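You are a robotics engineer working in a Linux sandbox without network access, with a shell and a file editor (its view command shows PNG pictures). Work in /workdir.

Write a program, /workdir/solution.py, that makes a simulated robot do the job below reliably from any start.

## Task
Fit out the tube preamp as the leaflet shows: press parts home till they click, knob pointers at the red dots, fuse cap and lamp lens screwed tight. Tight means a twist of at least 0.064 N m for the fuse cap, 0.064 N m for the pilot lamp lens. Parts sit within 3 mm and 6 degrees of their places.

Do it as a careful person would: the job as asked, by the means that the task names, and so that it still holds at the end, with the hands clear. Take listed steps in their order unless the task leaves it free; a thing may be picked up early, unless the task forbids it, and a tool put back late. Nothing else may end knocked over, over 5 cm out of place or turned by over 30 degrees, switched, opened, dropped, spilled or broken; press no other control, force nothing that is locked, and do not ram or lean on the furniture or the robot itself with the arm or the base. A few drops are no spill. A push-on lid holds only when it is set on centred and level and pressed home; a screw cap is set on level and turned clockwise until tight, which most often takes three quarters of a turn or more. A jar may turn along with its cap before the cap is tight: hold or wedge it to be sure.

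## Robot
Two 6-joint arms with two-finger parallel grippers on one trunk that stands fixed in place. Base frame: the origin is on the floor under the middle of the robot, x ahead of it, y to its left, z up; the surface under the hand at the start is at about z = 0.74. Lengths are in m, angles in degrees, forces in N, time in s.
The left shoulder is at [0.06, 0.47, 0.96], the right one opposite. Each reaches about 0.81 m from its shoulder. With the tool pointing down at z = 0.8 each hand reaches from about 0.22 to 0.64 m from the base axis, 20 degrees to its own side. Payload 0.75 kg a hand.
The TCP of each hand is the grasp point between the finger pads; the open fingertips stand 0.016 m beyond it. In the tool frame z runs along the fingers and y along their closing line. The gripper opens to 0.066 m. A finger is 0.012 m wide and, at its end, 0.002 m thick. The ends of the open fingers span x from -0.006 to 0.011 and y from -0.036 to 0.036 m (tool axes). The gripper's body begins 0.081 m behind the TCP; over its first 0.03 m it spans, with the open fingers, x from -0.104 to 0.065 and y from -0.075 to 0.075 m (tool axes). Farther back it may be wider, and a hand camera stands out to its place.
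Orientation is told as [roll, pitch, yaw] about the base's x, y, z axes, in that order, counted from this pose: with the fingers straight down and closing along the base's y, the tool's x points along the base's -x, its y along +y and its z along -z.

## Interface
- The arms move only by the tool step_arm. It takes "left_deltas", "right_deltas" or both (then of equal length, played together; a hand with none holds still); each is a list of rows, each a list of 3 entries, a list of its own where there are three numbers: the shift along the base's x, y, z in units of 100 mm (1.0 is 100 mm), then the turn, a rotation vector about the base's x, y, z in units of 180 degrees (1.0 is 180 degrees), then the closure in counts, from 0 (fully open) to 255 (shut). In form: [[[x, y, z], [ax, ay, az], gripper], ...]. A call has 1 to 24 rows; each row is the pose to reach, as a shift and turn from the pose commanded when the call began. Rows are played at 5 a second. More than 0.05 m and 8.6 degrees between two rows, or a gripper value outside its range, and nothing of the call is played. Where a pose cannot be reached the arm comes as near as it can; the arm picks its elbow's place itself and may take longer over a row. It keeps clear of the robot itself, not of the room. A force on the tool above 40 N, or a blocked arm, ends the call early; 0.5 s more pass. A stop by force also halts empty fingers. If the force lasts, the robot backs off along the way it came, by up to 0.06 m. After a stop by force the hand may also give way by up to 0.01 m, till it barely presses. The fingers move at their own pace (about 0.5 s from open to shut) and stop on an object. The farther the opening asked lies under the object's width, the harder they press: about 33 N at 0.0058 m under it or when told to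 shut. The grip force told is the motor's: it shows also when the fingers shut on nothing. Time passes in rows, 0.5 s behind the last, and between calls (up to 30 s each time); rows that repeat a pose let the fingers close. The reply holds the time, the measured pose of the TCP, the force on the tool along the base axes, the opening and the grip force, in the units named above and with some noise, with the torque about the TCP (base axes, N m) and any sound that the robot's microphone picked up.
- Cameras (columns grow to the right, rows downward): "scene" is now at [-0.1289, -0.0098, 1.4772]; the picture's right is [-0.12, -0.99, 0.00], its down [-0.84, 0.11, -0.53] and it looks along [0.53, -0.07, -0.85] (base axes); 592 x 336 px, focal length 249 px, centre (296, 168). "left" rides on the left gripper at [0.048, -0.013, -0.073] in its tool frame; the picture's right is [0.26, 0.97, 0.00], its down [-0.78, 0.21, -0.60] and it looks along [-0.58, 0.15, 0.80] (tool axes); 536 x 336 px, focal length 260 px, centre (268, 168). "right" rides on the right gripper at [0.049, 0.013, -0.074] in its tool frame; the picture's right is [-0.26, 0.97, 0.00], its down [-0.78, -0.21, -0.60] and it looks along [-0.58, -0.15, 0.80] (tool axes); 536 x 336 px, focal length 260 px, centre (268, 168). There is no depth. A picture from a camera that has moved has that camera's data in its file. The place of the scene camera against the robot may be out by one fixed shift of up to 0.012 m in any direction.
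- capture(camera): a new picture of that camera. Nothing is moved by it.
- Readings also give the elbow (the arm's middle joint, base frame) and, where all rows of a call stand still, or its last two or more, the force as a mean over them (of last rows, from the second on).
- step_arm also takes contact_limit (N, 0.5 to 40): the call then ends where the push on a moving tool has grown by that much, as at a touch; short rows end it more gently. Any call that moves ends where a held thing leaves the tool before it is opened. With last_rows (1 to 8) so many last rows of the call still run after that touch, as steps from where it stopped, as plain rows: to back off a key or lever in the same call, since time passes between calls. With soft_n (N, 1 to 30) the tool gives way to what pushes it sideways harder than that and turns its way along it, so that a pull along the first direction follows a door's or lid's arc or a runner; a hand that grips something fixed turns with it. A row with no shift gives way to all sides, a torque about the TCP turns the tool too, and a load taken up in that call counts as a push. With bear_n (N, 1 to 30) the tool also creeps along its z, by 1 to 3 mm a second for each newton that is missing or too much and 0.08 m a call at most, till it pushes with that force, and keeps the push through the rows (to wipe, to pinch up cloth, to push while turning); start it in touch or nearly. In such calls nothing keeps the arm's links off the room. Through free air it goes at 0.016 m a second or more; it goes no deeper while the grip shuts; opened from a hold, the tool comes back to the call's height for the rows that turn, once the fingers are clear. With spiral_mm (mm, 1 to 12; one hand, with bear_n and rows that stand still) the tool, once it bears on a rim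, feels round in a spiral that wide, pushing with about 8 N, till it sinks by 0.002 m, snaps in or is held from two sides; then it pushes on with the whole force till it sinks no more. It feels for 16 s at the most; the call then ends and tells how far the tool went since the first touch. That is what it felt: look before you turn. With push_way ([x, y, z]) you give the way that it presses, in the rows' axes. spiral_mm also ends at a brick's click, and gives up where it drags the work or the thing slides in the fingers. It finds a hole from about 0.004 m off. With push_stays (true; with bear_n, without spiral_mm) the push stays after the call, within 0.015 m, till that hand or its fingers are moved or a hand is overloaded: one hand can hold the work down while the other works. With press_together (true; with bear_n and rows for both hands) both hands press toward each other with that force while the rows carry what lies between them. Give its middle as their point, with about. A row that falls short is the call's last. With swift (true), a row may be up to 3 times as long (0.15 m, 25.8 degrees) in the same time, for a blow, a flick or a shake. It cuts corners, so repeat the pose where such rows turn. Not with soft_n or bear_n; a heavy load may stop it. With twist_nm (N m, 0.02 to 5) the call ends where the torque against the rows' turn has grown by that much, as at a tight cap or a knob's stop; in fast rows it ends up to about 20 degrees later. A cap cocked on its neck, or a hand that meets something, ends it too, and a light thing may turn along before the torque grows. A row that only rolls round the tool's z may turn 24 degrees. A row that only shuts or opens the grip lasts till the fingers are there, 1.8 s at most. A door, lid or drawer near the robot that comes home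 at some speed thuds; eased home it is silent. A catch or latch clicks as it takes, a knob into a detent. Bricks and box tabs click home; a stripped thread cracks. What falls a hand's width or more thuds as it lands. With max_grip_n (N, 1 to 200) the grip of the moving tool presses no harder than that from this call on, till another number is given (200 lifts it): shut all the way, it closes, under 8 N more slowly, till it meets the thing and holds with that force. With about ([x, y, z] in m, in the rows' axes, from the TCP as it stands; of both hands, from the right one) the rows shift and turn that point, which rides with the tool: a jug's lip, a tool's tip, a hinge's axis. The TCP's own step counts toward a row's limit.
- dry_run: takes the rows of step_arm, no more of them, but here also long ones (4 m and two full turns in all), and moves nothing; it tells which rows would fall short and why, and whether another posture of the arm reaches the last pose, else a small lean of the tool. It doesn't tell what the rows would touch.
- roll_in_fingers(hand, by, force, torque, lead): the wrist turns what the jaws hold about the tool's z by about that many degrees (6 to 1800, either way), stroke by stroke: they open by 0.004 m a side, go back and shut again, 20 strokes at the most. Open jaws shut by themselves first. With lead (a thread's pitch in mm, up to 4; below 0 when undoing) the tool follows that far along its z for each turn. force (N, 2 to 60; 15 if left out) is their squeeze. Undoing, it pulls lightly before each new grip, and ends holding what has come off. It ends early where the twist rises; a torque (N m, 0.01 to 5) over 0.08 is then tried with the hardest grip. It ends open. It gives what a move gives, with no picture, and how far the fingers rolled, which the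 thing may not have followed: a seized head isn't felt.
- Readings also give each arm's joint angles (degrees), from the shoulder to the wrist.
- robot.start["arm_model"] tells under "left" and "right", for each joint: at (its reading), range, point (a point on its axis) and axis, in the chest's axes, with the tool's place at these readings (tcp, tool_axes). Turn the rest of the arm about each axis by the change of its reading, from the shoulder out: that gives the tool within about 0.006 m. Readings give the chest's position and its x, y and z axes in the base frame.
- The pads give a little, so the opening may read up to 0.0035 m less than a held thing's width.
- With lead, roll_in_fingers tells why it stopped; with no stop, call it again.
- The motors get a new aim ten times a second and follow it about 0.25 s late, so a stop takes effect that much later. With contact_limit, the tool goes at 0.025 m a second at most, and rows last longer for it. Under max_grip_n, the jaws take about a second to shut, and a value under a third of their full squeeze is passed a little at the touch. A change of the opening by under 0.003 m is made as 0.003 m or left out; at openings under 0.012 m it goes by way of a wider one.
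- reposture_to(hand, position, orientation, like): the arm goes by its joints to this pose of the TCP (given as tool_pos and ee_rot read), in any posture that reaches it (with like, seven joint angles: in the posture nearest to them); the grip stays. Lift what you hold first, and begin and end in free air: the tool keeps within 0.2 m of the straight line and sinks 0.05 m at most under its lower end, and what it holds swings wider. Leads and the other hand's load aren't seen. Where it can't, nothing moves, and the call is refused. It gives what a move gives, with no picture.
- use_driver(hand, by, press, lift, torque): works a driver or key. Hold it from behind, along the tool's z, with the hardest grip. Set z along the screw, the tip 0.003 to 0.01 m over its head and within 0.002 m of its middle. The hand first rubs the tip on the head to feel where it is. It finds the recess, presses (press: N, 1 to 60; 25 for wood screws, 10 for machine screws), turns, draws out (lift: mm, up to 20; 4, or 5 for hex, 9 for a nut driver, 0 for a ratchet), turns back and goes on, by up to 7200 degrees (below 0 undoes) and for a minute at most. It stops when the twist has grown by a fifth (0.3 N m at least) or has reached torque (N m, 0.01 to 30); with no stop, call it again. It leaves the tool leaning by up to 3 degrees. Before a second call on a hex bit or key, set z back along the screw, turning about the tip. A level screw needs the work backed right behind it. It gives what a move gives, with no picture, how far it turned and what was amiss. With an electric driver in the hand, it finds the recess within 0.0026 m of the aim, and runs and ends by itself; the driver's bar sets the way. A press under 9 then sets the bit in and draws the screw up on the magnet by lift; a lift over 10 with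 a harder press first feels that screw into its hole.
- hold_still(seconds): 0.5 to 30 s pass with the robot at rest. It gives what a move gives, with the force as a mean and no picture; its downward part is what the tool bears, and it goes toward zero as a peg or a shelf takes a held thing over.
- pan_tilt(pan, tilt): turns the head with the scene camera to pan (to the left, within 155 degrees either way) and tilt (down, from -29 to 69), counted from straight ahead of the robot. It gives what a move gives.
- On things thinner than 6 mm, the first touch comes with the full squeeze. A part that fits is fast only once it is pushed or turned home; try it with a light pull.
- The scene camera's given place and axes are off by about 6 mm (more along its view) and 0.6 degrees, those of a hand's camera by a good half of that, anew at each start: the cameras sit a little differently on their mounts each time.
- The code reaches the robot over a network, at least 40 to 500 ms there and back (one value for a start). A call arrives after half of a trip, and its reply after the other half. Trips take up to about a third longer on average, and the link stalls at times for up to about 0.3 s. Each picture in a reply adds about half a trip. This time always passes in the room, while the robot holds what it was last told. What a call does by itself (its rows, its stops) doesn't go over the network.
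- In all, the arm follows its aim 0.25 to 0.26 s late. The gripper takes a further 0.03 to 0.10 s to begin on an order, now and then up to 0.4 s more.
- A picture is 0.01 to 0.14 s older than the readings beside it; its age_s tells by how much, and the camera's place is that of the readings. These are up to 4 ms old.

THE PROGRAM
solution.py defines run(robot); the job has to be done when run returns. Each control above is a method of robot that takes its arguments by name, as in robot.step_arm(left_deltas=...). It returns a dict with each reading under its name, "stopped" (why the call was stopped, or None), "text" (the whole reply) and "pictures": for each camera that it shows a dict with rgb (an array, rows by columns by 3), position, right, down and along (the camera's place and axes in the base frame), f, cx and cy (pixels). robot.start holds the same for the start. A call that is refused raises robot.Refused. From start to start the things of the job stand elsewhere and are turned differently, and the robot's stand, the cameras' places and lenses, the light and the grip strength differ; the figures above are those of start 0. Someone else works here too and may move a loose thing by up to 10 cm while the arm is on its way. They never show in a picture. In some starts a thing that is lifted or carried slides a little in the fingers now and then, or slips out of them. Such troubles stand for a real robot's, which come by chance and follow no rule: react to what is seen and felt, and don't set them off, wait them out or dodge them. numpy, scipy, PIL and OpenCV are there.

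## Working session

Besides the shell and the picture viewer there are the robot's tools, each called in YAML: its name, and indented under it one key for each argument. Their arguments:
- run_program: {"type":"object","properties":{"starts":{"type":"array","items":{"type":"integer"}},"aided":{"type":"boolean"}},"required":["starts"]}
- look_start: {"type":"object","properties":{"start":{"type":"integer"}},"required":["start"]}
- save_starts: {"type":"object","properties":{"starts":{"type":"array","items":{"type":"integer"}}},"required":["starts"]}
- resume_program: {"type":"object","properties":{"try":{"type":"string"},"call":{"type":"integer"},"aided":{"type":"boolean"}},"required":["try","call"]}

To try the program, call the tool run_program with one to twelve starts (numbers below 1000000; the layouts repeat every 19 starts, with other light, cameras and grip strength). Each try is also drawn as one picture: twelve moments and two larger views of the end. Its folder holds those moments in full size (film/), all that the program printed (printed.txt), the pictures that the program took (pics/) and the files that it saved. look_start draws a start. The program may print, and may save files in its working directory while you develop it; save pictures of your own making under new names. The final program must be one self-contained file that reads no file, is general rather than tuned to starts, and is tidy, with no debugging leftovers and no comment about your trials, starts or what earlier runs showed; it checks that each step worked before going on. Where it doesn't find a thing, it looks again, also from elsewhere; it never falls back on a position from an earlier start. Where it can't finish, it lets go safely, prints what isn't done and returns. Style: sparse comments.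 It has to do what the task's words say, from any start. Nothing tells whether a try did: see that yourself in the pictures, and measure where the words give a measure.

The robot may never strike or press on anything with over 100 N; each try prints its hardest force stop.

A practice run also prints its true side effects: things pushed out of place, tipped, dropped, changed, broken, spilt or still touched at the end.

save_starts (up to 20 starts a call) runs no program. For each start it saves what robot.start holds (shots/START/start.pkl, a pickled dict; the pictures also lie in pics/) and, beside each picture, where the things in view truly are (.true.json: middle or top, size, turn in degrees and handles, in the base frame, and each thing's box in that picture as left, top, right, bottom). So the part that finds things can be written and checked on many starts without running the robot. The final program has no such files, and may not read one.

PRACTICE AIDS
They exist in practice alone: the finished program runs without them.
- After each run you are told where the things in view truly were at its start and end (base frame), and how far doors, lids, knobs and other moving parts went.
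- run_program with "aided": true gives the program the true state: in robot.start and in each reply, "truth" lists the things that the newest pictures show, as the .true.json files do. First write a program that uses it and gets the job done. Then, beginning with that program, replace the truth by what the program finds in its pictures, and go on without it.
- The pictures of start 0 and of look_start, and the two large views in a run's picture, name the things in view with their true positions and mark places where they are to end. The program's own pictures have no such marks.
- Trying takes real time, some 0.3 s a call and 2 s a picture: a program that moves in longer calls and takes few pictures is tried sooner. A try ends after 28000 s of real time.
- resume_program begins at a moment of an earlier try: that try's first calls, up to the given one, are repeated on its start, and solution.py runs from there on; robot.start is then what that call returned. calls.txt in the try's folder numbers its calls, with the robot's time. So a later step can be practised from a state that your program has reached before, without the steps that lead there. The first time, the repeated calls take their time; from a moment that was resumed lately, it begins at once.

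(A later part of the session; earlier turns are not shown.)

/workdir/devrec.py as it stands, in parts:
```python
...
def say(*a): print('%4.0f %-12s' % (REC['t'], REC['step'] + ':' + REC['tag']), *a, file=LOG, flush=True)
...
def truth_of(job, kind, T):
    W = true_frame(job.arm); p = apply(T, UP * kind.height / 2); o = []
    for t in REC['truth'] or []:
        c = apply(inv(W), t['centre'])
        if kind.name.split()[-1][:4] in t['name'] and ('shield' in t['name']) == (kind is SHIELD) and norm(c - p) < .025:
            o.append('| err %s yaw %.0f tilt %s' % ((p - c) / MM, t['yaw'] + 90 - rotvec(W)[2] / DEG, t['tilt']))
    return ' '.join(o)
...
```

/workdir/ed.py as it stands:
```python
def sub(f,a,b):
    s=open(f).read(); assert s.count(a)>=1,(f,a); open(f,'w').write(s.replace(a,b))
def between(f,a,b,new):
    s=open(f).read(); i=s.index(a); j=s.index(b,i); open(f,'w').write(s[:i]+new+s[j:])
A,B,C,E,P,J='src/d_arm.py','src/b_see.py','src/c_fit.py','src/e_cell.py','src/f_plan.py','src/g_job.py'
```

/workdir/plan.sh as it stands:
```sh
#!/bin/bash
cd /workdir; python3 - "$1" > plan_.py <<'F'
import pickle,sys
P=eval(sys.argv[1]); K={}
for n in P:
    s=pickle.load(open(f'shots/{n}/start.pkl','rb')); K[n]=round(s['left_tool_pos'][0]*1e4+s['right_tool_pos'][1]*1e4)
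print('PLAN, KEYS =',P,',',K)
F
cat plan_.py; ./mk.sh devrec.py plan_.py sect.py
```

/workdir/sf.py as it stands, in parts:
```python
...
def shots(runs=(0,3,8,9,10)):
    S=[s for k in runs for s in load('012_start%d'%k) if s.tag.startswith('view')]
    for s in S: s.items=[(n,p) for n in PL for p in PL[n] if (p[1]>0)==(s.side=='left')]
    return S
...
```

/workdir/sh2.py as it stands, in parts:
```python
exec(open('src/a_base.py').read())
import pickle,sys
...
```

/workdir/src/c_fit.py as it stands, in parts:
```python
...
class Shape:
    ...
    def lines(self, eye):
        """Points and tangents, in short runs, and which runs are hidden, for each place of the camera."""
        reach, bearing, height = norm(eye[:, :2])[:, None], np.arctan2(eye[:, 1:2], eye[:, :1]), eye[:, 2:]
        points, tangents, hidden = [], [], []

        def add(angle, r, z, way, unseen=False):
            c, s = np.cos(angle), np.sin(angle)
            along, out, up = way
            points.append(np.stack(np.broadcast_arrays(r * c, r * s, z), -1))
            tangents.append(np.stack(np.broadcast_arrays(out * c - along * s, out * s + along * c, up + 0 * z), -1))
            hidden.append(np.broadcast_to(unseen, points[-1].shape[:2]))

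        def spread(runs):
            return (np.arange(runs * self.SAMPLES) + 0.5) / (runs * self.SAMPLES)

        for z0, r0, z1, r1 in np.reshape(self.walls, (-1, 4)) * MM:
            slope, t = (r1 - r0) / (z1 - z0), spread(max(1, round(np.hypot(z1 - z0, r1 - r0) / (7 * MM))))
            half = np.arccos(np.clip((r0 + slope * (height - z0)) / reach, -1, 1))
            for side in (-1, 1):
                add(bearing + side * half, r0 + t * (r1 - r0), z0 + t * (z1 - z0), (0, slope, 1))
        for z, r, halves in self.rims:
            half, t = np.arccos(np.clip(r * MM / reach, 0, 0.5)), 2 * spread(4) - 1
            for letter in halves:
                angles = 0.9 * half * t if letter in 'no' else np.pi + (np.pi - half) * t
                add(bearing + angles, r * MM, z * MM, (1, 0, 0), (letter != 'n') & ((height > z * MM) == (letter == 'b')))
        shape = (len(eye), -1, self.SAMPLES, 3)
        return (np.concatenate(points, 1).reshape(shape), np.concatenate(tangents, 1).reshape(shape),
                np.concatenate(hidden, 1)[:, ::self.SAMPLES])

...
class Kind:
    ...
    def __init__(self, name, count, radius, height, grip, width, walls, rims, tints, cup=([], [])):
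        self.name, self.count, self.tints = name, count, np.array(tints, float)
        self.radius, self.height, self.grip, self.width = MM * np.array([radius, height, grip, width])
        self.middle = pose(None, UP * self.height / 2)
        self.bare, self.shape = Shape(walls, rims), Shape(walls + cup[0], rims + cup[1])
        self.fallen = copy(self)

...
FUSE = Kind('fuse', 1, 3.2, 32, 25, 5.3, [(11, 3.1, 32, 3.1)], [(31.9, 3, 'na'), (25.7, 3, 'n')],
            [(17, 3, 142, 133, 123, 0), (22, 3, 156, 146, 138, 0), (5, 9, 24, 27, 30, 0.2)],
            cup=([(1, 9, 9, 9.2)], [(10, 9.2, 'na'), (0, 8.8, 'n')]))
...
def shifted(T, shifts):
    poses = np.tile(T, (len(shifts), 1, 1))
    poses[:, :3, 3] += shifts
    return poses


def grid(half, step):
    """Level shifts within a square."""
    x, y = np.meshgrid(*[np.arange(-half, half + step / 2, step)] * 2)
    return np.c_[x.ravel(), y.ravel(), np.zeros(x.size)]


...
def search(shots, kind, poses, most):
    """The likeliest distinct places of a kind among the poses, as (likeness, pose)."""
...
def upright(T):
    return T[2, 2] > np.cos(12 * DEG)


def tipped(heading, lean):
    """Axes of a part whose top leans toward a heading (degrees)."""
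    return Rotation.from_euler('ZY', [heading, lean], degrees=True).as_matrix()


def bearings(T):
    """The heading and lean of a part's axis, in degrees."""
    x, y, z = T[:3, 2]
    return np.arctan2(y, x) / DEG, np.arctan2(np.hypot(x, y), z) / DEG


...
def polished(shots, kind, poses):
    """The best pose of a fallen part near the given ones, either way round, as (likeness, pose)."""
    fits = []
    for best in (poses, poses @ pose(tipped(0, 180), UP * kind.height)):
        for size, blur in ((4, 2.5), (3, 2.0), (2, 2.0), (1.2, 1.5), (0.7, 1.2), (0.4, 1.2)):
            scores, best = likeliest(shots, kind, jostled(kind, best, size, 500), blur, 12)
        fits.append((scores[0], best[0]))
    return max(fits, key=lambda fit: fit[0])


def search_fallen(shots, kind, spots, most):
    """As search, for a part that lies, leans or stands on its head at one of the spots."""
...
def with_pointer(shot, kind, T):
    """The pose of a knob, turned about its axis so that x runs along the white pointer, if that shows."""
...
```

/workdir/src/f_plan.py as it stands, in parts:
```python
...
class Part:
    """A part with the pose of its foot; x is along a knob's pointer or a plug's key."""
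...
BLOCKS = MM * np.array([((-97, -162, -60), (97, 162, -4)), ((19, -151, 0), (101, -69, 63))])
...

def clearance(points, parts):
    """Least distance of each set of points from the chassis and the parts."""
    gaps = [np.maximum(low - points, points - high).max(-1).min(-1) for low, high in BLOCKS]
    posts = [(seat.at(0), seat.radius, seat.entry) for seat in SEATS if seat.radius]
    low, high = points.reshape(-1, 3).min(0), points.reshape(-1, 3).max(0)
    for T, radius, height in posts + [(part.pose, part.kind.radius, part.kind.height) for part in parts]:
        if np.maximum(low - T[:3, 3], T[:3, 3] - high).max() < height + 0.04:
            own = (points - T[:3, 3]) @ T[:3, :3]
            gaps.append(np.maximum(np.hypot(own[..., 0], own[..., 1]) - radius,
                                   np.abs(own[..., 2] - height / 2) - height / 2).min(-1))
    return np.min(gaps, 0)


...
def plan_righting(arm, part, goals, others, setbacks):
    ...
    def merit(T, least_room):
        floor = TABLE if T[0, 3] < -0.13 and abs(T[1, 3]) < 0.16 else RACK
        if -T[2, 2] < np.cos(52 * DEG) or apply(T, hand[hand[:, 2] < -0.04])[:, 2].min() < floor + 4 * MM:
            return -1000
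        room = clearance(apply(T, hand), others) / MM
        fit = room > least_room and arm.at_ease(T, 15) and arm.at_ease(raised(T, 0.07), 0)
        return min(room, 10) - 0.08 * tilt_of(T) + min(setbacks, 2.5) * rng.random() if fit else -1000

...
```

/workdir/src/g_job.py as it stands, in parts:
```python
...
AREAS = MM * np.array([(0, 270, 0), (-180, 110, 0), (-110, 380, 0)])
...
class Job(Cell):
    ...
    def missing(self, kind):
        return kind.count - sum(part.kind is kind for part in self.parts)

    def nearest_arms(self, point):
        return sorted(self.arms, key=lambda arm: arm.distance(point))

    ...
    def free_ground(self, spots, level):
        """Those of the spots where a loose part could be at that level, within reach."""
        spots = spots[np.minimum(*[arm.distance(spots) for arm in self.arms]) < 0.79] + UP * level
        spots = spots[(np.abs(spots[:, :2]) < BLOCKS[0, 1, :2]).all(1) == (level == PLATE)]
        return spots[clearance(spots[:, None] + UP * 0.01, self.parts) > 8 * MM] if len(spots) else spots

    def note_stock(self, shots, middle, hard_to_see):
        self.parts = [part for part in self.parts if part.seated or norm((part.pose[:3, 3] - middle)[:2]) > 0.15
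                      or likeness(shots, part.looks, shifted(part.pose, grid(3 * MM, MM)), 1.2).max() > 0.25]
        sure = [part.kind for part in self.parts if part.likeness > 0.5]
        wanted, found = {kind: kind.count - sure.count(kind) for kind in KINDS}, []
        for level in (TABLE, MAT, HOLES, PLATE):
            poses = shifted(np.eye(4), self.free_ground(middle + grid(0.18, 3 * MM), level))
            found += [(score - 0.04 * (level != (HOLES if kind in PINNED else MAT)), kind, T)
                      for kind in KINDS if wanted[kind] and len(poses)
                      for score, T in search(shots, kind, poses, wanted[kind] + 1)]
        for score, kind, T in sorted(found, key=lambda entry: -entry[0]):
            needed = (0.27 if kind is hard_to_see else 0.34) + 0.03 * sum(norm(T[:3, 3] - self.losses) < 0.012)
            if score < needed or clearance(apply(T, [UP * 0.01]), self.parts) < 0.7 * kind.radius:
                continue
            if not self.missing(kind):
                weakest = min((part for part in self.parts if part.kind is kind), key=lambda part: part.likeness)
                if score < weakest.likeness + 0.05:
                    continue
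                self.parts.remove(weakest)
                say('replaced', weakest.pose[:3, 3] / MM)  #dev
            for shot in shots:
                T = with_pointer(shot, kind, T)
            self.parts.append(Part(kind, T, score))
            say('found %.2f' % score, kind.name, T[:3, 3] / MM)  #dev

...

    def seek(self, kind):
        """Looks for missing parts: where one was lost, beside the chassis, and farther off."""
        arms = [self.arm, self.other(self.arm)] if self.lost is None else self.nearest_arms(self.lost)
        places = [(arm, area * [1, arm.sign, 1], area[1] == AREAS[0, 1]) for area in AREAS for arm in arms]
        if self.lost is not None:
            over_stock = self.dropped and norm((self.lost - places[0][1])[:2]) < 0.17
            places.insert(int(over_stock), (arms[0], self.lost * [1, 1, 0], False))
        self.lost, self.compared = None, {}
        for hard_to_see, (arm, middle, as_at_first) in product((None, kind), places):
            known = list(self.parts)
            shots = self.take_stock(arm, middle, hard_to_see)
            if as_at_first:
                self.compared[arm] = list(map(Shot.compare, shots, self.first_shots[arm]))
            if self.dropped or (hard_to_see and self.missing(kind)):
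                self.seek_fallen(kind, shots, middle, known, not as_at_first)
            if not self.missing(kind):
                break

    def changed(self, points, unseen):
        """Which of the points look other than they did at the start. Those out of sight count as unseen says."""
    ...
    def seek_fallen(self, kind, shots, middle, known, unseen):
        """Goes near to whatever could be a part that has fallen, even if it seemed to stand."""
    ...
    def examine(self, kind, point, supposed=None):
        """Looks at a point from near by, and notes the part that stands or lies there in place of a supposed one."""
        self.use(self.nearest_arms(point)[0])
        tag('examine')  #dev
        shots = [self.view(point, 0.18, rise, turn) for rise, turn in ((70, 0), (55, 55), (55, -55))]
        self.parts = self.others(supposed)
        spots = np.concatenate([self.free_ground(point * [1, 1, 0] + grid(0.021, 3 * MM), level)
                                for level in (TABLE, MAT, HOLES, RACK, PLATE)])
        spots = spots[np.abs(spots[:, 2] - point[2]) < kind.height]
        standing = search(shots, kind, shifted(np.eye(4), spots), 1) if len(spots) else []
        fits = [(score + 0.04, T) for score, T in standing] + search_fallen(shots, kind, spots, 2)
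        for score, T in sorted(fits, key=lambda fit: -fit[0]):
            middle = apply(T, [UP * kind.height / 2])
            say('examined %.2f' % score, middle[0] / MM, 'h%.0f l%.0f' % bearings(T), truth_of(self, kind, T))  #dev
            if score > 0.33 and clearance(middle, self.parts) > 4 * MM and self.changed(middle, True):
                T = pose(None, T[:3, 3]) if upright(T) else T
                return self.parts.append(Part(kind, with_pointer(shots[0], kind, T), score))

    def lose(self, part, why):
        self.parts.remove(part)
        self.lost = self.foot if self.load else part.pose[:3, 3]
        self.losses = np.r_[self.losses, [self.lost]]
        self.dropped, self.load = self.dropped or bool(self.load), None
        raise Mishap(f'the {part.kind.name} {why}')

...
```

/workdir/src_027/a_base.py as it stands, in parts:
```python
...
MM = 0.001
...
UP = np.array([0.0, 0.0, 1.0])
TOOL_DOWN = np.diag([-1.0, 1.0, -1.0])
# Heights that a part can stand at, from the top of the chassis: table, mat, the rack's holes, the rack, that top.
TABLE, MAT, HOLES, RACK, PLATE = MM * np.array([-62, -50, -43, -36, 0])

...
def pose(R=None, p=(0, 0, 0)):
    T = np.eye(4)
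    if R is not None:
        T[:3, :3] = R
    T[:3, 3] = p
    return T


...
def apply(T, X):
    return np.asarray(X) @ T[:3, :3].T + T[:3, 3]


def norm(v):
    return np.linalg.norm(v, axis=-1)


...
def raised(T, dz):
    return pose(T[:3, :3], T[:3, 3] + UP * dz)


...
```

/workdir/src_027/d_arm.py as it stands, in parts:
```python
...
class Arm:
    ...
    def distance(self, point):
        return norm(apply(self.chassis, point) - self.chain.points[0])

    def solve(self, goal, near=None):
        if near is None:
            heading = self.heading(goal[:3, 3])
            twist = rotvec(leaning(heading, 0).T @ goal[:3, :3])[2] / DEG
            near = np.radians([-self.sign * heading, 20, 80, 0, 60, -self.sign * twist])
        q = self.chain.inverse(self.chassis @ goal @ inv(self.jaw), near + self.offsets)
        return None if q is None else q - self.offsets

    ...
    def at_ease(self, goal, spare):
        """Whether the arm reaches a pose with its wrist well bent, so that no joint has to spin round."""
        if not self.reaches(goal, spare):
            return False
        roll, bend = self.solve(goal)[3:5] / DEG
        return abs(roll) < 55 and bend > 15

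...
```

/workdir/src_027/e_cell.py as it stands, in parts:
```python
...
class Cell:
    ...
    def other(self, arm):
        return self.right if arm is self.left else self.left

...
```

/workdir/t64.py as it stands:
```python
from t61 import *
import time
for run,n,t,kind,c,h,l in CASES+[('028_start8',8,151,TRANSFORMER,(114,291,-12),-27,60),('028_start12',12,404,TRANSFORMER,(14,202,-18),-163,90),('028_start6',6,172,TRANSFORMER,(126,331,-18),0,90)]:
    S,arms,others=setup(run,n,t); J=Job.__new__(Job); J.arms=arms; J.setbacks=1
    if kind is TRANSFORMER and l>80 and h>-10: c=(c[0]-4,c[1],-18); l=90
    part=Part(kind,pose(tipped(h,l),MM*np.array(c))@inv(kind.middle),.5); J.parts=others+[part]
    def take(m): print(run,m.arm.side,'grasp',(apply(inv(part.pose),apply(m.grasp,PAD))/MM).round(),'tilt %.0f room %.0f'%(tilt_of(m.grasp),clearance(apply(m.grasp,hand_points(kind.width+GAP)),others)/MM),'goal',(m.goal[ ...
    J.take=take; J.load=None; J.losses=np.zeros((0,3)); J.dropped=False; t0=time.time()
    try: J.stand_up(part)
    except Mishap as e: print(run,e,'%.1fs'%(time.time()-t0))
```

```bash
cd /workdir && sed -n 10,16p src/a_base.py && python3 - <<'F'
from ed import *
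sub('src/a_base.py','''# Heights that a part can stand at, from the top of the chassis: table, mat, the rack's holes, the rack, that top.
TABLE, MAT, HOLES, RACK, PLATE = MM * np.array([-62, -50, -43, -36, 0])''','''# Heights that a part can stand at, from the top plate of the chassis; HOLES are those of the rack.
LEVELS = TABLE, MAT, HOLES, RACK, PLATE, SOCKETS = MM * np.array([-62, -50, -43, -36, 0, 8])''')
sub(J,'''        spots = spots[np.minimum(*[arm.distance(spots) for arm in self.arms]) < 0.79] + UP * level
        spots = spots[(np.abs(spots[:, :2]) < BLOCKS[0, 1, :2]).all(1) == (level == PLATE)]
''','''        near = np.minimum(*[arm.distance(spots) for arm in self.arms]) < 0.79
        spots = spots[near & self.arm.off_trunk(spots) & (over_chassis(spots) == (level >= PLATE))] + UP * level
''')
sub(A,'''    def solve(self, goal, near=None):''','''    def off_trunk(self, points):
        return norm(apply(self.chassis, points)[..., :2]) > 0.225

    def solve(self, goal, near=None):''')
sub(P,'''def clearance(points, parts):''','''def over_chassis(points):
    return (np.abs(points[..., :2]) < BLOCKS[0, 1, :2]).all(-1)


def clearance(points, parts):''')
sub(P,'''        fit = room > least_room and arm.at_ease(T, 15) and arm.at_ease(raised(T, 0.07), 0)
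''','''        clear = room > least_room and arm.off_trunk(apply(T, hand)).all()
        fit = clear and arm.at_ease(T, 15) and arm.at_ease(raised(T, 0.07), 0)
''')
between(J,'''        spots = np.concatenate([self.free_ground(point * [1, 1, 0]''','    def lose(','''        spots = np.concatenate([self.free_ground(point * [1, 1, 0] + grid(0.021, 3 * MM), z) for z in LEVELS])
        spots = spots[np.abs(spots[:, 2] - point[2]) < kind.height]
        standing = search(shots, kind, shifted(np.eye(4), spots), 1) if len(spots) else []
        fits = [(score + 0.04, T) for score, T in standing] + search_fallen(shots, kind, spots, 2)
        for score, T in sorted(fits, key=lambda fit: -fit[0]):
            middle = apply(T, [UP * kind.height / 2])
            say('examined %.2f' % score, middle[0] / MM, 'h%.0f l%.0f' % bearings(T), truth_of(self, kind, T))  #dev
            if kind is FUSE and T[2, 2] < 0:
                T = T @ kind.flip
            if score > 0.33 and clearance(middle, self.parts) > 4 * MM and (upright(T) or self.changed(middle, True)):
                T = pose(None, T[:3, 3]) if upright(T) else T
                return self.parts.append(Part(kind, with_pointer(shots[0], kind, T), score))

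''')
sub(C,"poses @ pose(tipped(0, 180), UP * kind.height)","poses @ kind.flip")
sub(C,"        self.middle = pose(None, UP * self.height / 2)\n","        self.middle, self.flip = pose(None, UP * self.height / 2), pose(TOOL_DOWN, UP * self.height)\n")
between(J,'    def seek(self, kind):','            known = list(self.parts)','''    def seek(self, kind):
        """Looks for missing parts: where one was lost, beside the chassis, and farther off."""
        lost, self.lost, self.compared = self.lost, None, {}
        arms = [self.arm, self.other(self.arm)] if lost is None else self.nearest_arms(lost)
        places = [(arm, area * [1, arm.sign, 1], area[1] == AREAS[0, 1]) for area in AREAS for arm in arms]
        if lost is not None:
            over_stock = self.dropped and norm((lost - places[0][1])[:2]) < 0.17
            places.insert(int(over_stock), (arms[0], lost * [1, 1, 0], False))
            if self.dropped and over_chassis(lost):
                self.examine(kind, np.r_[lost[:2], kind.height / 2])
        for hard_to_see, (arm, middle, as_at_first) in product((None, kind), places):
            if not self.missing(kind):
                break
''')
sub(J,'''                self.seek_fallen(kind, shots, middle, known, not as_at_first)
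            if not self.missing(kind):
                break
''','''                self.seek_fallen(kind, shots, middle, known, not as_at_first)
''')
F
sed -n '/    def seek(self/,/    def locate/p' src/g_job.py; awk 'length>120 && !/#dev$/ {print FILENAME": "FNR}' src/*.py
```

```text
MM = 0.001
DEG = np.pi / 180
UP = np.array([0.0, 0.0, 1.0])
TOOL_DOWN = np.diag([-1.0, 1.0, -1.0])
# Heights that a part can stand at, from the top of the chassis: table, mat, the rack's holes, the rack, that top.
TABLE, MAT, HOLES, RACK, PLATE = MM * np.array([-62, -50, -43, -36, 0])
    def seek(self, kind):
        """Looks for missing parts: where one was lost, beside the chassis, and farther off."""
        lost, self.lost, self.compared = self.lost, None, {}
        arms = [self.arm, self.other(self.arm)] if lost is None else self.nearest_arms(lost)
        places = [(arm, area * [1, arm.sign, 1], area[1] == AREAS[0, 1]) for area in AREAS for arm in arms]
        if lost is not None:
            over_stock = self.dropped and norm((lost - places[0][1])[:2]) < 0.17
            places.insert(int(over_stock), (arms[0], lost * [1, 1, 0], False))
            if self.dropped and over_chassis(lost):
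                self.examine(kind, np.r_[lost[:2], kind.height / 2])
        for hard_to_see, (arm, middle, as_at_first) in product((None, kind), places):
            if not self.missing(kind):
                break
            known = list(self.parts)
            shots = self.take_stock(arm, middle, hard_to_see)
            if as_at_first:
                self.compared[arm] = list(map(Shot.compare, shots, self.first_shots[arm]))
            if self.dropped or (hard_to_see and self.missing(kind)):
                self.seek_fallen(kind, shots, middle, known, not as_at_first)

    def changed(self, points, unseen):
        """Which of the points look other than they did at the start. Those out of sight count as unseen says."""
        votes, views = np.zeros((2, len(points)))
        for shot in sum(self.compared.values(), []):
            uv = shot.project(points)
            rays = unit(shot.camera[:3, 3] - points)[:, None] * np.arange(0.01, 0.13, 0.015)[:, None]
            seen = shot.shows(uv) & (clearance(points[:, None] + rays, self.parts) > 0)
            votes, views = votes + seen * shot.sample(uv, shot.fresh, cv2.INTER_NEAREST), views + seen
        return np.where(views > 0, votes > 0.6 * views, unseen)

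    def seek_fallen(self, kind, shots, middle, known, unseen):
        """Goes near to whatever could be a part that has fallen, even if it seemed to stand."""
        places = [part.pose for part in self.parts if part.kind is kind and part not in known]
        self.parts = [part for part in self.parts if part.kind is not kind or part in known]
        spots = np.concatenate([self.free_ground(middle + grid(0.21, 6 * MM), z) for z in (TABLE, MAT, RACK, PLATE)])
        fallen = search_fallen(shots, kind, spots[self.changed(spots + UP * kind.radius, unseen)], 6)
        places += [T for score, T in fallen if score > 0.25 and self.changed((T @ kind.middle)[None, :3, 3], unseen)]
        places = oracle(self, kind, places, fallen)  #dev
        seen = []
        for point in (apply(T, UP * kind.height / 2) for T in places):
            if self.missing(kind) and all(norm(point - other) > 0.025 for other in seen):
                seen.append(point)
                self.examine(kind, point)

    def examine(self, kind, point, supposed=None):
        """Looks at a point from near by, and notes the part that stands or lies there in place of a supposed one."""
        self.use(self.nearest_arms(point)[0])
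        tag('examine')  #dev
        shots = [self.view(point, 0.18, rise, turn) for rise, turn in ((70, 0), (55, 55), (55, -55))]
        self.parts = self.others(supposed)
        spots = np.concatenate([self.free_ground(point * [1, 1, 0] + grid(0.021, 3 * MM), z) for z in LEVELS])
        spots = spots[np.abs(spots[:, 2] - point[2]) < kind.height]
        standing = search(shots, kind, shifted(np.eye(4), spots), 1) if len(spots) else []
        fits = [(score + 0.04, T) for score, T in standing] + search_fallen(shots, kind, spots, 2)
        for score, T in sorted(fits, key=lambda fit: -fit[0]):
            middle = apply(T, [UP * kind.height / 2])
            say('examined %.2f' % score, middle[0] / MM, 'h%.0f l%.0f' % bearings(T), truth_of(self, kind, T))  #dev
            if kind is FUSE and T[2, 2] < 0:
                T = T @ kind.flip
            if score > 0.33 and clearance(middle, self.parts) > 4 * MM and (upright(T) or self.changed(middle, True)):
                T = pose(None, T[:3, 3]) if upright(T) else T
                return self.parts.append(Part(kind, with_pointer(shots[0], kind, T), score))

    def lose(self, part, why):
        self.parts.remove(part)
        self.lost = self.foot if self.load else part.pose[:3, 3]
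        self.losses = np.r_[self.losses, [self.lost]]
        self.dropped, self.load = self.dropped or bool(self.load), None
        raise Mishap(f'the {part.kind.name} {why}')

    def locate(self, part, span, earlier=()):
src/c_fit.py: 40
```

```bash
cd /workdir && python3 - <<'F'
from ed import *
sub(J,'''        for hard_to_see, (arm, middle, as_at_first) in product((None, kind), places):
            if not self.missing(kind):''','''        rounds = [(None, self.dropped), (kind, False)] + [(None, True)] * (not self.dropped)
        for (hard_to_see, fallen_too), (arm, middle, as_at_first) in product(rounds, places):
            if not self.missing(kind):''')
sub(J,"            if self.dropped or (hard_to_see and self.missing(kind)):\n","            if fallen_too:\n")
sub(J,'''            needed = (0.27 if kind is hard_to_see else 0.34) + 0.03 * sum(norm(T[:3, 3] - self.losses) < 0.012)
''','''            needed = (0.27 if kind is hard_to_see else 0.34) + self.distrust(T)
''')
sub(J,'''    def note_stock(self,''','''    def distrust(self, T):
        """How much clearer a part has to show at a place where others have been lost."""
        return 0.03 * sum(norm(T[:3, 3] - self.losses) < 0.012)

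    def note_stock(self,''')
sub(J,'''            if score > 0.33 and clearance(middle, self.parts) > 4 * MM and (upright(T) or self.changed(middle, True)):
''','''            possible = clearance(middle, self.parts) > 4 * MM and (upright(T) or self.changed(middle, True))
            if possible and score > 0.33 + self.distrust(T):
''')
sub(C,'''                add(bearing + angles, r * MM, z * MM, (1, 0, 0), (letter != 'n') & ((height > z * MM) == (letter == 'b')))
''','''                unseen = (letter != 'n') & ((height > z * MM) == (letter == 'b'))
                add(bearing + angles, r * MM, z * MM, (1, 0, 0), unseen)
''')
F
awk 'length>120 && !/#dev$/ {print FILENAME": "FNR}' src/*.py; python3 t64.py; ./plan.sh "{2:[0]}" >/dev/null && timeout 400 python3 tf.py | tail -3 && ./plan.sh "{10:[('fit',11,.5),('fit',13,.6),('fit',14,.4)], 17:[('fit',0,.4),('fit',2,.7),('fit',5,.5)], 3:[('fit',3,.2),('fit',4,.35),('fit',8,.4)], 5:[('fit',0,.1),('fit',1,.7),('fit',12,.2)], 7:[('fit',0,.25),('fit',2,.1),('fit',15,.2)], 9:[('fit',0,.6),('fit',3,.5),('fit',7,.15)], 16:[('fit',0,.1),('fit',1,.1),('fit',11,.2)], 18:[('fit',0,.15),('fit',6,.1),('fit',17,.8)]}" | tail -1
```

```text
028_start0 left grasp [ 0.  0. 19.] tilt 18 room 13 goal [-139.  -36.  -44.] lean 90 put tilt 18 2.8s
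028_start2 left grasp [ 0.  0. 19.] tilt 12 room 7 goal [-139.  -36.  -44.] lean 90 put tilt 12 2.4s
028_start10 left grasp [ 0.  0. 31.] tilt 24 room 4 goal [-140.  -35.  -44.] lean 90 put tilt 24 6.7s
028_start6 the rectifier lies where no hand can take it 11.2s
028_start8 left grasp [-0.  0. 31.] tilt 12 room 10 goal [-139.   14.  -44.] lean 90 put tilt 27 7.4s
028_start12 left grasp [ 0.  0. 31.] tilt 12 room -2 goal [-140.  -35.  -44.] lean 90 put tilt 12 1.5s
028_start6 left grasp [ 0.  0. 31.] tilt 13 room 8 goal [-140.   15.  -44.] lean 90 put tilt 13 6.1s
end at 712 s
712.3999999999988 294
gap 0.12239729705131881
1987 solution.py
```

run_program:
  starts: [10,17,3,5,7,9,16,18]
  aided: true

```text
start 10: the program ran to its end; ended at 1199 s after 454 calls; force stops 0; side effects: none; picture: runs/030_start10/film.png
truly, at the start (base frame, m): preamp chassis middle [0.533, 0.064, 0.808], turned -92.0 degrees; small vacuum tube middle [0.503, 0.365, 0.788], turned -92.0 degrees; tube shield middle [0.676, -0.156, 0.783], turned -92.0 degrees; small vacuum tube middle [0.501, 0.3, 0.788], turned -92.0 degrees; tube shield middle [0.675, -0.216, 0.783], turned -92.0 degrees; small vacuum tube middle [0.563, 0.363, 0.788], turned -92.0 degrees; tube shield middle [0.615, -0.154, 0.783], turned -92.0 degrees; small vacuum tube middle [0.561, 0.298, 0.788], turned -92.0 degrees; tube shield middle [0.613, -0.214, 0.783], turned -92.0 degrees; input transformer middle [0.633, 0.366, 0.788], turned -92.0 degrees; input transformer middle [0.631, 0.291, 0.788], turned -92.0 degrees; large rectifier tube middle [0.695, 0.327, 0.8], turned -92.0 degrees; gain knob middle [0.542, -0.151, 0.761], turned -92.0 degrees; level knob middle [0.54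, -0.211, 0.761], turned -92.0 degrees; gain knob middle [0.477, -0.149, 0.761], turned -92.0 degrees; level knob middle [0.475, -0.209, 0.761], turned -92.0 degrees
truly, at the end (base frame, m): preamp chassis middle [0.534, 0.064, 0.808], turned -92.0 degrees; ceramic fuse middle [0.52, -0.192, 0.755], turned 135.0 degrees; small vacuum tube middle [0.503, 0.365, 0.788], turned -92.0 degrees; tube shield middle [0.677, -0.156, 0.783], turned -92.0 degrees; small vacuum tube middle [0.501, 0.3, 0.788], turned -92.0 degrees; tube shield middle [0.675, -0.216, 0.783], turned -92.0 degrees; small vacuum tube middle [0.563, 0.363, 0.788], turned -92.0 degrees; tube shield middle [0.615, -0.154, 0.783], turned -92.0 degrees; small vacuum tube middle [0.561, 0.298, 0.788], turned -92.0 degrees; tube shield middle [0.613, -0.214, 0.783], turned -92.0 degrees; input transformer middle [0.634, 0.366, 0.788], turned -92.0 degrees; input transformer middle [0.631, 0.291, 0.788], turned -92.0 degrees; large rectifier tube middle [0.695, 0.327, 0.8], turned -92.0 degrees; gain knob middle [0.542, -0.152, 0.761], turned -93.0 degrees; level knob middle [0.54, -0.212, 0.761], turned -92.0 degrees; gain knob middle [0.346, 0.019, 0.749], turned -80.0 degrees
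FUSE: the fuse has left the fingers
FUSE: the fuse lies where no hand can take it
FUSE: the fuse lies where no hand can take it
FUSE: the fuse lies where no hand can take it
FUSE: the fuse lies where no hand can take it
GAVE UP dev: too many stock takings
FUSE: the fuse cap has left the fingers
FUSE: the fuse cap is no longer where it was
FUSE: the fuse cap is no longer where it was
FUSE: the fuse cap is no longer where it was
FUSE: the fuse cap is no longer where it was
GAVE UP dev: too many stock takings
GAIN 1: the gain knob has left the fingers
GAIN 1: the gain knob does not go in
GAIN 1: the gain knob is no longer where it was
GAIN 1: the gain knob does not go in
GAIN 1: the gain knob is no longer where it was
GAIN 1: the gain knob does not go in
GAIN 1: the gain knob is no longer where it was
GAIN 1: the gain knob is no longer where it was
GAVE UP dev: too many stock takings
end at 1199 s

start 17: the program ran to its end; ended at 938 s after 330 calls; force stops 0; side effects: none; picture: runs/030_start17/film.png
truly, at the start (base frame, m): preamp chassis middle [0.52, 0.058, 0.808], turned -88.0 degrees; small vacuum tube middle [0.47, 0.357, 0.788], turned -88.0 degrees; tube shield middle [0.677, -0.152, 0.783], turned -88.0 degrees; small vacuum tube middle [0.472, 0.292, 0.788], turned -88.0 degrees; tube shield middle [0.679, -0.212, 0.783], turned -88.0 degrees; small vacuum tube middle [0.53, 0.359, 0.788], turned -88.0 degrees; tube shield middle [0.615, -0.154, 0.783], turned -88.0 degrees; small vacuum tube middle [0.532, 0.294, 0.788], turned -88.0 degrees; tube shield middle [0.617, -0.214, 0.783], turned -88.0 degrees; input transformer middle [0.6, 0.366, 0.788], turned -88.0 degrees; input transformer middle [0.602, 0.291, 0.788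], turned -88.0 degrees; large rectifier tube middle [0.664, 0.331, 0.8], turned -88.0 degrees; gain knob middle [0.542, -0.156, 0.761], turned -88.0 degrees; level knob middle [0.544, -0.216, 0.761], turned -88.0 degrees; gain knob middle [0.477, -0.158, 0.761], turned -88.0 degrees; level knob middle [0.479, -0.218, 0.761], turned -88.0 degrees
truly, at the end (base frame, m): preamp chassis middle [0.52, 0.058, 0.808], turned -88.0 degrees; ceramic fuse middle [0.481, -0.278, 0.768], turned -88.0 degrees; small vacuum tube middle [0.523, 0.241, 0.781], turned -89.0 degrees; tube shield middle [0.677, -0.152, 0.783], turned -88.0 degrees; small vacuum tube middle [0.519, 0.136, 0.832], turned -87.0 degrees; tube shield middle [0.679, -0.212, 0.783], turned -88.0 degrees; small vacuum tube middle [0.53, 0.359, 0.788], turned -88.0 degrees; tube shield middle [0.615, -0.154, 0.783], turned -88.0 degrees; small vacuum tube middle [0.532, 0.294, 0.788], turned -88.0 degrees; tube shield middle [0.617, -0.214, 0.783], turned -88.0 degrees; input transformer middle [0.58, 0.11, 0.833], turned -89.0 degrees; input transformer middle [0.602, 0.291, 0.788], turned -88.0 degrees; large rectifier tube middle [0.549, 0.1, 0.817], turned -179.0 degrees; gain knob middle [0.542, -0.156, 0.761], turned -88.0 degrees; level knob middle [0.544, -0.216, 0.761], turned -88.0 degrees; gain knob middle [0.477, -0.158, 0.761], turned -88.0 degrees
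INPUT 2: the input transformer has left the fingers
RECTIFIER: the rectifier has left the fingers
RECTIFIER: the rectifier lies where no hand can take it
RECTIFIER: the rectifier was not between the fingers
RECTIFIER: the rectifier lies where no hand can take it
RECTIFIER: the rectifier was not between the fingers
RECTIFIER: the rectifier lies where no hand can take it
RECTIFIER: the rectifier lies where no hand can take it
RECTIFIER: the rectifier is no longer where it was
RECTIFIER: the rectifier is no longer where it was
RECTIFIER: the rectifier lies where no hand can take it
RECTIFIER: a place is out of reach for the left arm
GAVE UP dev: too many stock takings
V2: the small tube has left the fingers
end at 938 s

start 3: the program ran to its end; ended at 817 s after 315 calls; force stops 0; side effects: none; picture: runs/030_start3/film.png
truly, at the start (base frame, m): preamp chassis middle [0.539, 0.056, 0.808], turned -88.0 degrees; small vacuum tube middle [0.489, 0.354, 0.788], turned -88.0 degrees; tube shield middle [0.697, -0.154, 0.783], turned -88.0 degrees; small vacuum tube middle [0.491, 0.289, 0.788], turned -88.0 degrees; tube shield middle [0.699, -0.214, 0.783], turned -88.0 degrees; small vacuum tube middle [0.549, 0.356, 0.788], turned -88.0 degrees; tube shield middle [0.635, -0.156, 0.783], turned -88.0 degrees; small vacuum tube middle [0.551, 0.291, 0.788], turned -88.0 degrees; tube shield middle [0.637, -0.216, 0.783], turned -88.0 degrees; input transformer middle [0.618, 0.364, 0.788], turned -88.0 degrees; input transformer middle [0.621, 0.289, 0.788], turned -88.0 degrees; large rectifier tube middle [0.683, 0.329, 0.8], turned -88.0 degrees; gain knob middle [0.562, -0.158, 0.761], turned -88.0 degrees; level knob middle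 [0.564, -0.218, 0.761], turned -88.0 degrees; gain knob middle [0.497, -0.161, 0.761], turned -88.0 degrees; level knob middle [0.499, -0.221, 0.761], turned -88.0 degrees
truly, at the end (base frame, m): preamp chassis middle [0.539, 0.056, 0.808], turned -88.0 degrees; ceramic fuse middle [0.501, -0.281, 0.768], turned -88.0 degrees; tube shield middle [0.697, -0.154, 0.783], turned -88.0 degrees; small vacuum tube middle [0.54, 0.084, 0.832], turned -88.0 degrees; tube shield middle [0.699, -0.214, 0.783], turned -88.0 degrees; tube shield middle [0.635, -0.156, 0.783], turned -88.0 degrees; tube shield middle [0.54, 0.084, 0.834], turned -37.0 degrees; input transformer middle [0.618, 0.364, 0.788], turned -88.0 degrees; input transformer middle [0.621, 0.289, 0.788], turned -88.0 degrees; large rectifier tube middle [0.683, 0.329, 0.8], turned -88.0 degrees; gain knob middle [0.562, -0.158, 0.761], turned -88.0 degrees; level knob middle [0.564, -0.218, 0.761], turned -88.0 degrees; gain knob middle [0.493, -0.164, 0.761], turned -89.0 degrees; level knob middle [0.499, -0.221, 0.761], turned -88.0 degrees; fuse cap middle [0.566, -0.278, 0.764], turned -88.0 degrees; pilot lamp lens middle [0.639, -0.276, 0.762], turned -88.0 degrees
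V4: the small tube has left the fingers
V4: the small tube is no longer where it was
GAVE UP dev: too many stock takings
V3: the small tube has left the fingers
V3: the tube shield has left the fingers
end at 817 s

start 5: the program ran to its end; ended at 777 s after 307 calls; force stops 0; side effects: none; picture: runs/030_start5/film.png
truly, at the start (base frame, m): preamp chassis middle [0.529, 0.05, 0.808], turned -90.0 degrees; small vacuum tube middle [0.489, 0.35, 0.788], turned -90.0 degrees; tube shield middle [0.679, -0.165, 0.783], turned -90.0 degrees; small vacuum tube middle [0.489, 0.285, 0.788], turned -90.0 degrees; tube shield middle [0.679, -0.225, 0.783], turned -90.0 degrees; small vacuum tube middle [0.549, 0.35, 0.788], turned -90.0 degrees; tube shield middle [0.617, -0.165, 0.783], turned -90.0 degrees; small vacuum tube middle [0.549, 0.285, 0.788], turned -90.0 degrees; tube shield middle [0.617, -0.225, 0.783], turned -90.0 degrees; input transformer middle [0.619, 0.355, 0.788], turned -90.0 degrees; input transformer middle [0.619, 0.28, 0.788], turned -90.0 degrees; large rectifier tube middle [0.682, 0.318, 0.8], turned -90.0 degrees; gain knob middle [0.544, -0.165, 0.761], turned -90.0 degrees; level knob middle [0.544, -0.225, 0.761], turned -90.0 degrees; gain knob middle [0.479, -0.165, 0.761], turned -90.0 degrees; level knob middle [0.479, -0.225, 0.761], turned -90.0 degrees
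truly, at the end (base frame, m): preamp chassis middle [0.53, 0.05, 0.808], turned -90.0 degrees; ceramic fuse middle [0.479, -0.285, 0.768], turned -90.0 degrees; small vacuum tube middle [0.49, 0.35, 0.788], turned -90.0 degrees; tube shield middle [0.679, -0.165, 0.783], turned -90.0 degrees; small vacuum tube middle [0.49, 0.285, 0.788], turned -90.0 degrees; tube shield middle [0.679, -0.225, 0.783], turned -90.0 degrees; tube shield middle [0.617, -0.165, 0.783], turned -90.0 degrees; small vacuum tube middle [0.55, 0.285, 0.788], turned -90.0 degrees; tube shield middle [0.617, -0.225, 0.783], turned -90.0 degrees; input transformer middle [0.592, 0.1, 0.833], turned 7.0 degrees; input transformer middle [0.705, 0.09, 0.77], turned -81.0 degrees; large rectifier tube middle [0.683, 0.318, 0.8], turned -90.0 degrees; gain knob middle [0.544, -0.165, 0.761], turned -90.0 degrees; level knob middle [0.544, -0.225, 0.761], turned -90.0 degrees; gain knob middle [0.479, -0.165, 0.761], turned -90.0 degrees; level knob middle [0.479, -0.225, 0.761], turned -90.0 degrees
INPUT 2: the input transformer has left the fingers
INPUT 2: a place is out of reach for the left arm
INPUT 1: the input transformer has left the fingers
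INPUT 1: the arm met something on its way
INPUT 1: the arm met something on its way
INPUT 1: the arm met something on its way
INPUT 1: the input transformer lies where no hand can take it
GAVE UP dev: too many stock takings
POWER: the lamp lens has left the fingers
end at 776 s

start 7: the program ran to its end; ended at 683 s after 266 calls; force stops 0; side effects: none; picture: runs/030_start7/film.png
truly, at the start (base frame, m): preamp chassis middle [0.529, 0.05, 0.808], turned -90.0 degrees; small vacuum tube middle [0.489, 0.35, 0.788], turned -90.0 degrees; tube shield middle [0.679, -0.165, 0.783], turned -90.0 degrees; small vacuum tube middle [0.489, 0.285, 0.788], turned -90.0 degrees; tube shield middle [0.679, -0.225, 0.783], turned -90.0 degrees; small vacuum tube middle [0.549, 0.35, 0.788], turned -90.0 degrees; tube shield middle [0.617, -0.165, 0.783], turned -90.0 degrees; small vacuum tube middle [0.549, 0.285, 0.788], turned -90.0 degrees; tube shield middle [0.617, -0.225, 0.783], turned -90.0 degrees; input transformer middle [0.619, 0.355, 0.788], turned -90.0 degrees; input transformer middle [0.619, 0.28, 0.788], turned -90.0 degrees; large rectifier tube middle [0.682, 0.318, 0.8], turned -90.0 degrees; gain knob middle [0.544, -0.165, 0.761], turned -90.0 degrees; level knob middle [0.544, -0.225, 0.761], turned -90.0 degrees; gain knob middle [0.479, -0.165, 0.761], turned -90.0 degrees; level knob middle [0.479, -0.225, 0.761], turned -90.0 degrees
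truly, at the end (base frame, m): preamp chassis middle [0.529, 0.05, 0.808], turned -90.0 degrees; ceramic fuse middle [0.479, -0.285, 0.768], turned -90.0 degrees; small vacuum tube middle [0.489, 0.35, 0.788], turned -90.0 degrees; tube shield middle [0.679, -0.165, 0.783], turned -90.0 degrees; small vacuum tube middle [0.489, 0.285, 0.788], turned -90.0 degrees; tube shield middle [0.679, -0.225, 0.783], turned -90.0 degrees; small vacuum tube middle [0.549, 0.35, 0.788], turned -90.0 degrees; tube shield middle [0.617, -0.165, 0.783], turned -90.0 degrees; small vacuum tube middle [0.549, 0.285, 0.788], turned -90.0 degrees; tube shield middle [0.617, -0.225, 0.783], turned -90.0 degrees; input transformer middle [0.591, 0.1, 0.833], turned -24.0 degrees; input transformer middle [0.619, 0.28, 0.788], turned -90.0 degrees; large rectifier tube middle [0.741, 0.318, 0.769], turned -91.0 degrees; gain knob middle [0.544, -0.165, 0.761], turned -90.0 degrees; level knob middle [0.544, -0.225, 0.761], turned -90.0 degrees; gain knob middle [0.479, -0.165, 0.761], turned -90.0 degrees
INPUT 2: the input transformer has left the fingers
RECTIFIER: the rectifier has left the fingers
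RECTIFIER: the rectifier lies where no hand can take it
RECTIFIER: the rectifier lies where no hand can take it
RECTIFIER: the arm met something on its way
GAVE UP dev: too many stock takings
LEVEL 1: the level knob has left the fingers
end at 683 s

start 9: the program ran to its end; ended at 838 s after 315 calls; force stops 0; side effects: none; picture: runs/030_start9/film.png
truly, at the start (base frame, m): preamp chassis middle [0.528, 0.061, 0.808], turned -92.0 degrees; small vacuum tube middle [0.499, 0.363, 0.788], turned -92.0 degrees; tube shield middle [0.67, -0.159, 0.783], turned -92.0 degrees; small vacuum tube middle [0.497, 0.298, 0.788], turned -92.0 degrees; tube shield middle [0.667, -0.219, 0.783], turned -92.0 degrees; small vacuum tube middle [0.559, 0.36, 0.788], turned -92.0 degrees; tube shield middle [0.608, -0.157, 0.783], turned -92.0 degrees; small vacuum tube middle [0.556, 0.295, 0.788], turned -92.0 degrees; tube shield middle [0.605, -0.217, 0.783], turned -92.0 degrees; input transformer middle [0.629, 0.363, 0.788], turned -92.0 degrees; input transformer middle [0.626, 0.288, 0.788], turned -92.0 degrees; large rectifier tube middle [0.691, 0.323, 0.8], turned -92.0 degrees; gain knob middle [0.535, -0.154, 0.761], turned -92.0 degrees; level knob middle [0.532, -0.214, 0.761], turned -92.0 degrees; gain knob middle [0.47, -0.152, 0.761], turned -92.0 degrees; level knob middle [0.467, -0.212, 0.761], turned -92.0 degrees
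truly, at the end (base frame, m): preamp chassis middle [0.528, 0.061, 0.808], turned -92.0 degrees; ceramic fuse middle [0.465, -0.272, 0.768], turned -92.0 degrees; tube shield middle [0.67, -0.159, 0.783], turned -92.0 degrees; small vacuum tube middle [0.497, 0.298, 0.788], turned -92.0 degrees; tube shield middle [0.667, -0.219, 0.783], turned -92.0 degrees; small vacuum tube middle [0.556, 0.393, 0.776], turned 30.0 degrees; tube shield middle [0.608, -0.157, 0.783], turned -92.0 degrees; small vacuum tube middle [0.573, 0.324, 0.776], turned -11.0 degrees; tube shield middle [0.529, 0.039, 0.834], turned -93.0 degrees; input transformer middle [0.592, 0.109, 0.833], turned -115.0 degrees; input transformer middle [0.626, 0.288, 0.788], turned -92.0 degrees; large rectifier tube middle [0.691, 0.323, 0.8], turned -92.0 degrees; gain knob middle [0.535, -0.154, 0.761], turned -92.0 degrees; level knob middle [0.532, -0.214, 0.761], turned -92.0 degrees; gain knob middle [0.47, -0.152, 0.761], turned -92.0 degrees; level knob middle [0.468, -0.212, 0.761], turned -92.0 degrees
INPUT 2: the arm met something on its way
the input transformer has left the fingers
V4: the small tube has left the fingers
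V4: the small tube lies where no hand can take it
V4: the small tube lies where no hand can take it
V4: the small tube lies where no hand can take it
V4: the small tube is no longer where it was
GAVE UP dev: too many stock takings
V4: the tube shield has left the fingers
end at 838 s

start 16: the program ran to its end; ended at 1004 s after 373 calls; force stops 0; side effects: none; picture: runs/030_start16/film.png
truly, at the start (base frame, m): preamp chassis middle [0.529, 0.05, 0.808], turned -90.0 degrees; small vacuum tube middle [0.489, 0.35, 0.788], turned -90.0 degrees; tube shield middle [0.679, -0.165, 0.783], turned -90.0 degrees; small vacuum tube middle [0.489, 0.285, 0.788], turned -90.0 degrees; tube shield middle [0.679, -0.225, 0.783], turned -90.0 degrees; small vacuum tube middle [0.549, 0.35, 0.788], turned -90.0 degrees; tube shield middle [0.617, -0.165, 0.783], turned -90.0 degrees; small vacuum tube middle [0.549, 0.285, 0.788], turned -90.0 degrees; tube shield middle [0.617, -0.225, 0.783], turned -90.0 degrees; input transformer middle [0.619, 0.355, 0.788], turned -90.0 degrees; input transformer middle [0.619, 0.28, 0.788], turned -90.0 degrees; large rectifier tube middle [0.682, 0.318, 0.8], turned -90.0 degrees; gain knob middle [0.544, -0.165, 0.761], turned -90.0 degrees; level knob middle [0.544, -0.225, 0.761], turned -90.0 degrees; gain knob middle [0.479, -0.165, 0.761], turned -90.0 degrees; level knob middle [0.479, -0.225, 0.761], turned -90.0 degrees
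truly, at the end (base frame, m): preamp chassis middle [0.529, 0.05, 0.808], turned -90.0 degrees; ceramic fuse middle [0.472, -0.081, 0.818], turned -50.0 degrees; small vacuum tube middle [0.489, 0.35, 0.788], turned -90.0 degrees; tube shield middle [0.679, -0.165, 0.783], turned -90.0 degrees; small vacuum tube middle [0.489, 0.285, 0.788], turned -90.0 degrees; tube shield middle [0.679, -0.225, 0.783], turned -90.0 degrees; small vacuum tube middle [0.549, 0.35, 0.788], turned -90.0 degrees; tube shield middle [0.617, -0.165, 0.783], turned -90.0 degrees; small vacuum tube middle [0.549, 0.285, 0.788], turned -90.0 degrees; tube shield middle [0.617, -0.225, 0.783], turned -90.0 degrees; input transformer middle [0.591, 0.1, 0.833], turned -178.0 degrees; input transformer middle [0.591, 0.165, 0.833], turned -140.0 degrees; large rectifier tube middle [0.682, 0.318, 0.8], turned -90.0 degrees; gain knob middle [0.544, -0.165, 0.761], turned -90.0 degrees; level knob middle [0.544, -0.225, 0.761], turned -90.0 degrees; gain knob middle [0.479, -0.165, 0.761], turned -90.0 degrees
INPUT 2: the input transformer has left the fingers
INPUT 2: the input transformer has left the fingers
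INPUT 1: the arm met something on its way
the input transformer has left the fingers
INPUT 1: the input transformer has left the fingers
FUSE: the fuse has left the fingers
FUSE: the fuse is no longer where it was
end at 1004 s

start 18: the program ran to its end; ended at 800 s after 324 calls; force stops 0; side effects: none; picture: runs/030_start18/film.png
truly, at the start (base frame, m): preamp chassis middle [0.539, 0.055, 0.808], turned -89.0 degrees; small vacuum tube middle [0.496, 0.355, 0.788], turned -89.0 degrees; tube shield middle [0.691, -0.158, 0.783], turned -89.0 degrees; small vacuum tube middle [0.497, 0.29, 0.788], turned -89.0 degrees; tube shield middle [0.692, -0.218, 0.783], turned -89.0 degrees; small vacuum tube middle [0.556, 0.356, 0.788], turned -89.0 degrees; tube shield middle [0.629, -0.159, 0.783], turned -89.0 degrees; small vacuum tube middle [0.557, 0.291, 0.788], turned -89.0 degrees; tube shield middle [0.63, -0.219, 0.783], turned -89.0 degrees; input transformer middle [0.626, 0.361, 0.788], turned -89.0 degrees; input transformer middle [0.627, 0.286, 0.788], turned -89.0 degrees; large rectifier tube middle [0.69, 0.325, 0.8], turned -89.0 degrees; gain knob middle [0.556, -0.159, 0.761], turned -89.0 degrees; level knob middle [0.557, -0.219, 0.761], turned -89.0 degrees; gain knob middle [0.491, -0.16, 0.761], turned -89.0 degrees; level knob middle [0.492, -0.22, 0.761], turned -89.0 degrees
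truly, at the end (base frame, m): preamp chassis middle [0.539, 0.055, 0.808], turned -89.0 degrees; ceramic fuse middle [0.492, -0.28, 0.768], turned -89.0 degrees; small vacuum tube middle [0.458, 0.357, 0.772], turned -94.0 degrees; tube shield middle [0.691, -0.158, 0.783], turned -89.0 degrees; small vacuum tube middle [0.497, 0.29, 0.788], turned -89.0 degrees; tube shield middle [0.692, -0.218, 0.783], turned -89.0 degrees; small vacuum tube middle [0.556, 0.356, 0.788], turned -89.0 degrees; tube shield middle [0.629, -0.159, 0.783], turned -89.0 degrees; small vacuum tube middle [0.557, 0.291, 0.788], turned -89.0 degrees; tube shield middle [0.63, -0.219, 0.783], turned -89.0 degrees; input transformer middle [0.601, 0.106, 0.833], turned -23.0 degrees; input transformer middle [0.627, 0.286, 0.788], turned -89.0 degrees; large rectifier tube middle [0.69, 0.325, 0.8], turned -91.0 degrees; gain knob middle [0.556, -0.159, 0.761], turned -89.0 degrees; level knob middle [0.557, -0.219, 0.761], turned -89.0 degrees; gain knob middle [0.491, -0.16, 0.761], turned -89.0 degrees
INPUT 2: the input transformer has left the fingers
V1: the small tube has left the fingers
V1: the arm met something on its way
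GAVE UP dev: too many stock takings
LEVEL 2: the level knob has left the fingers
end at 800 s
```

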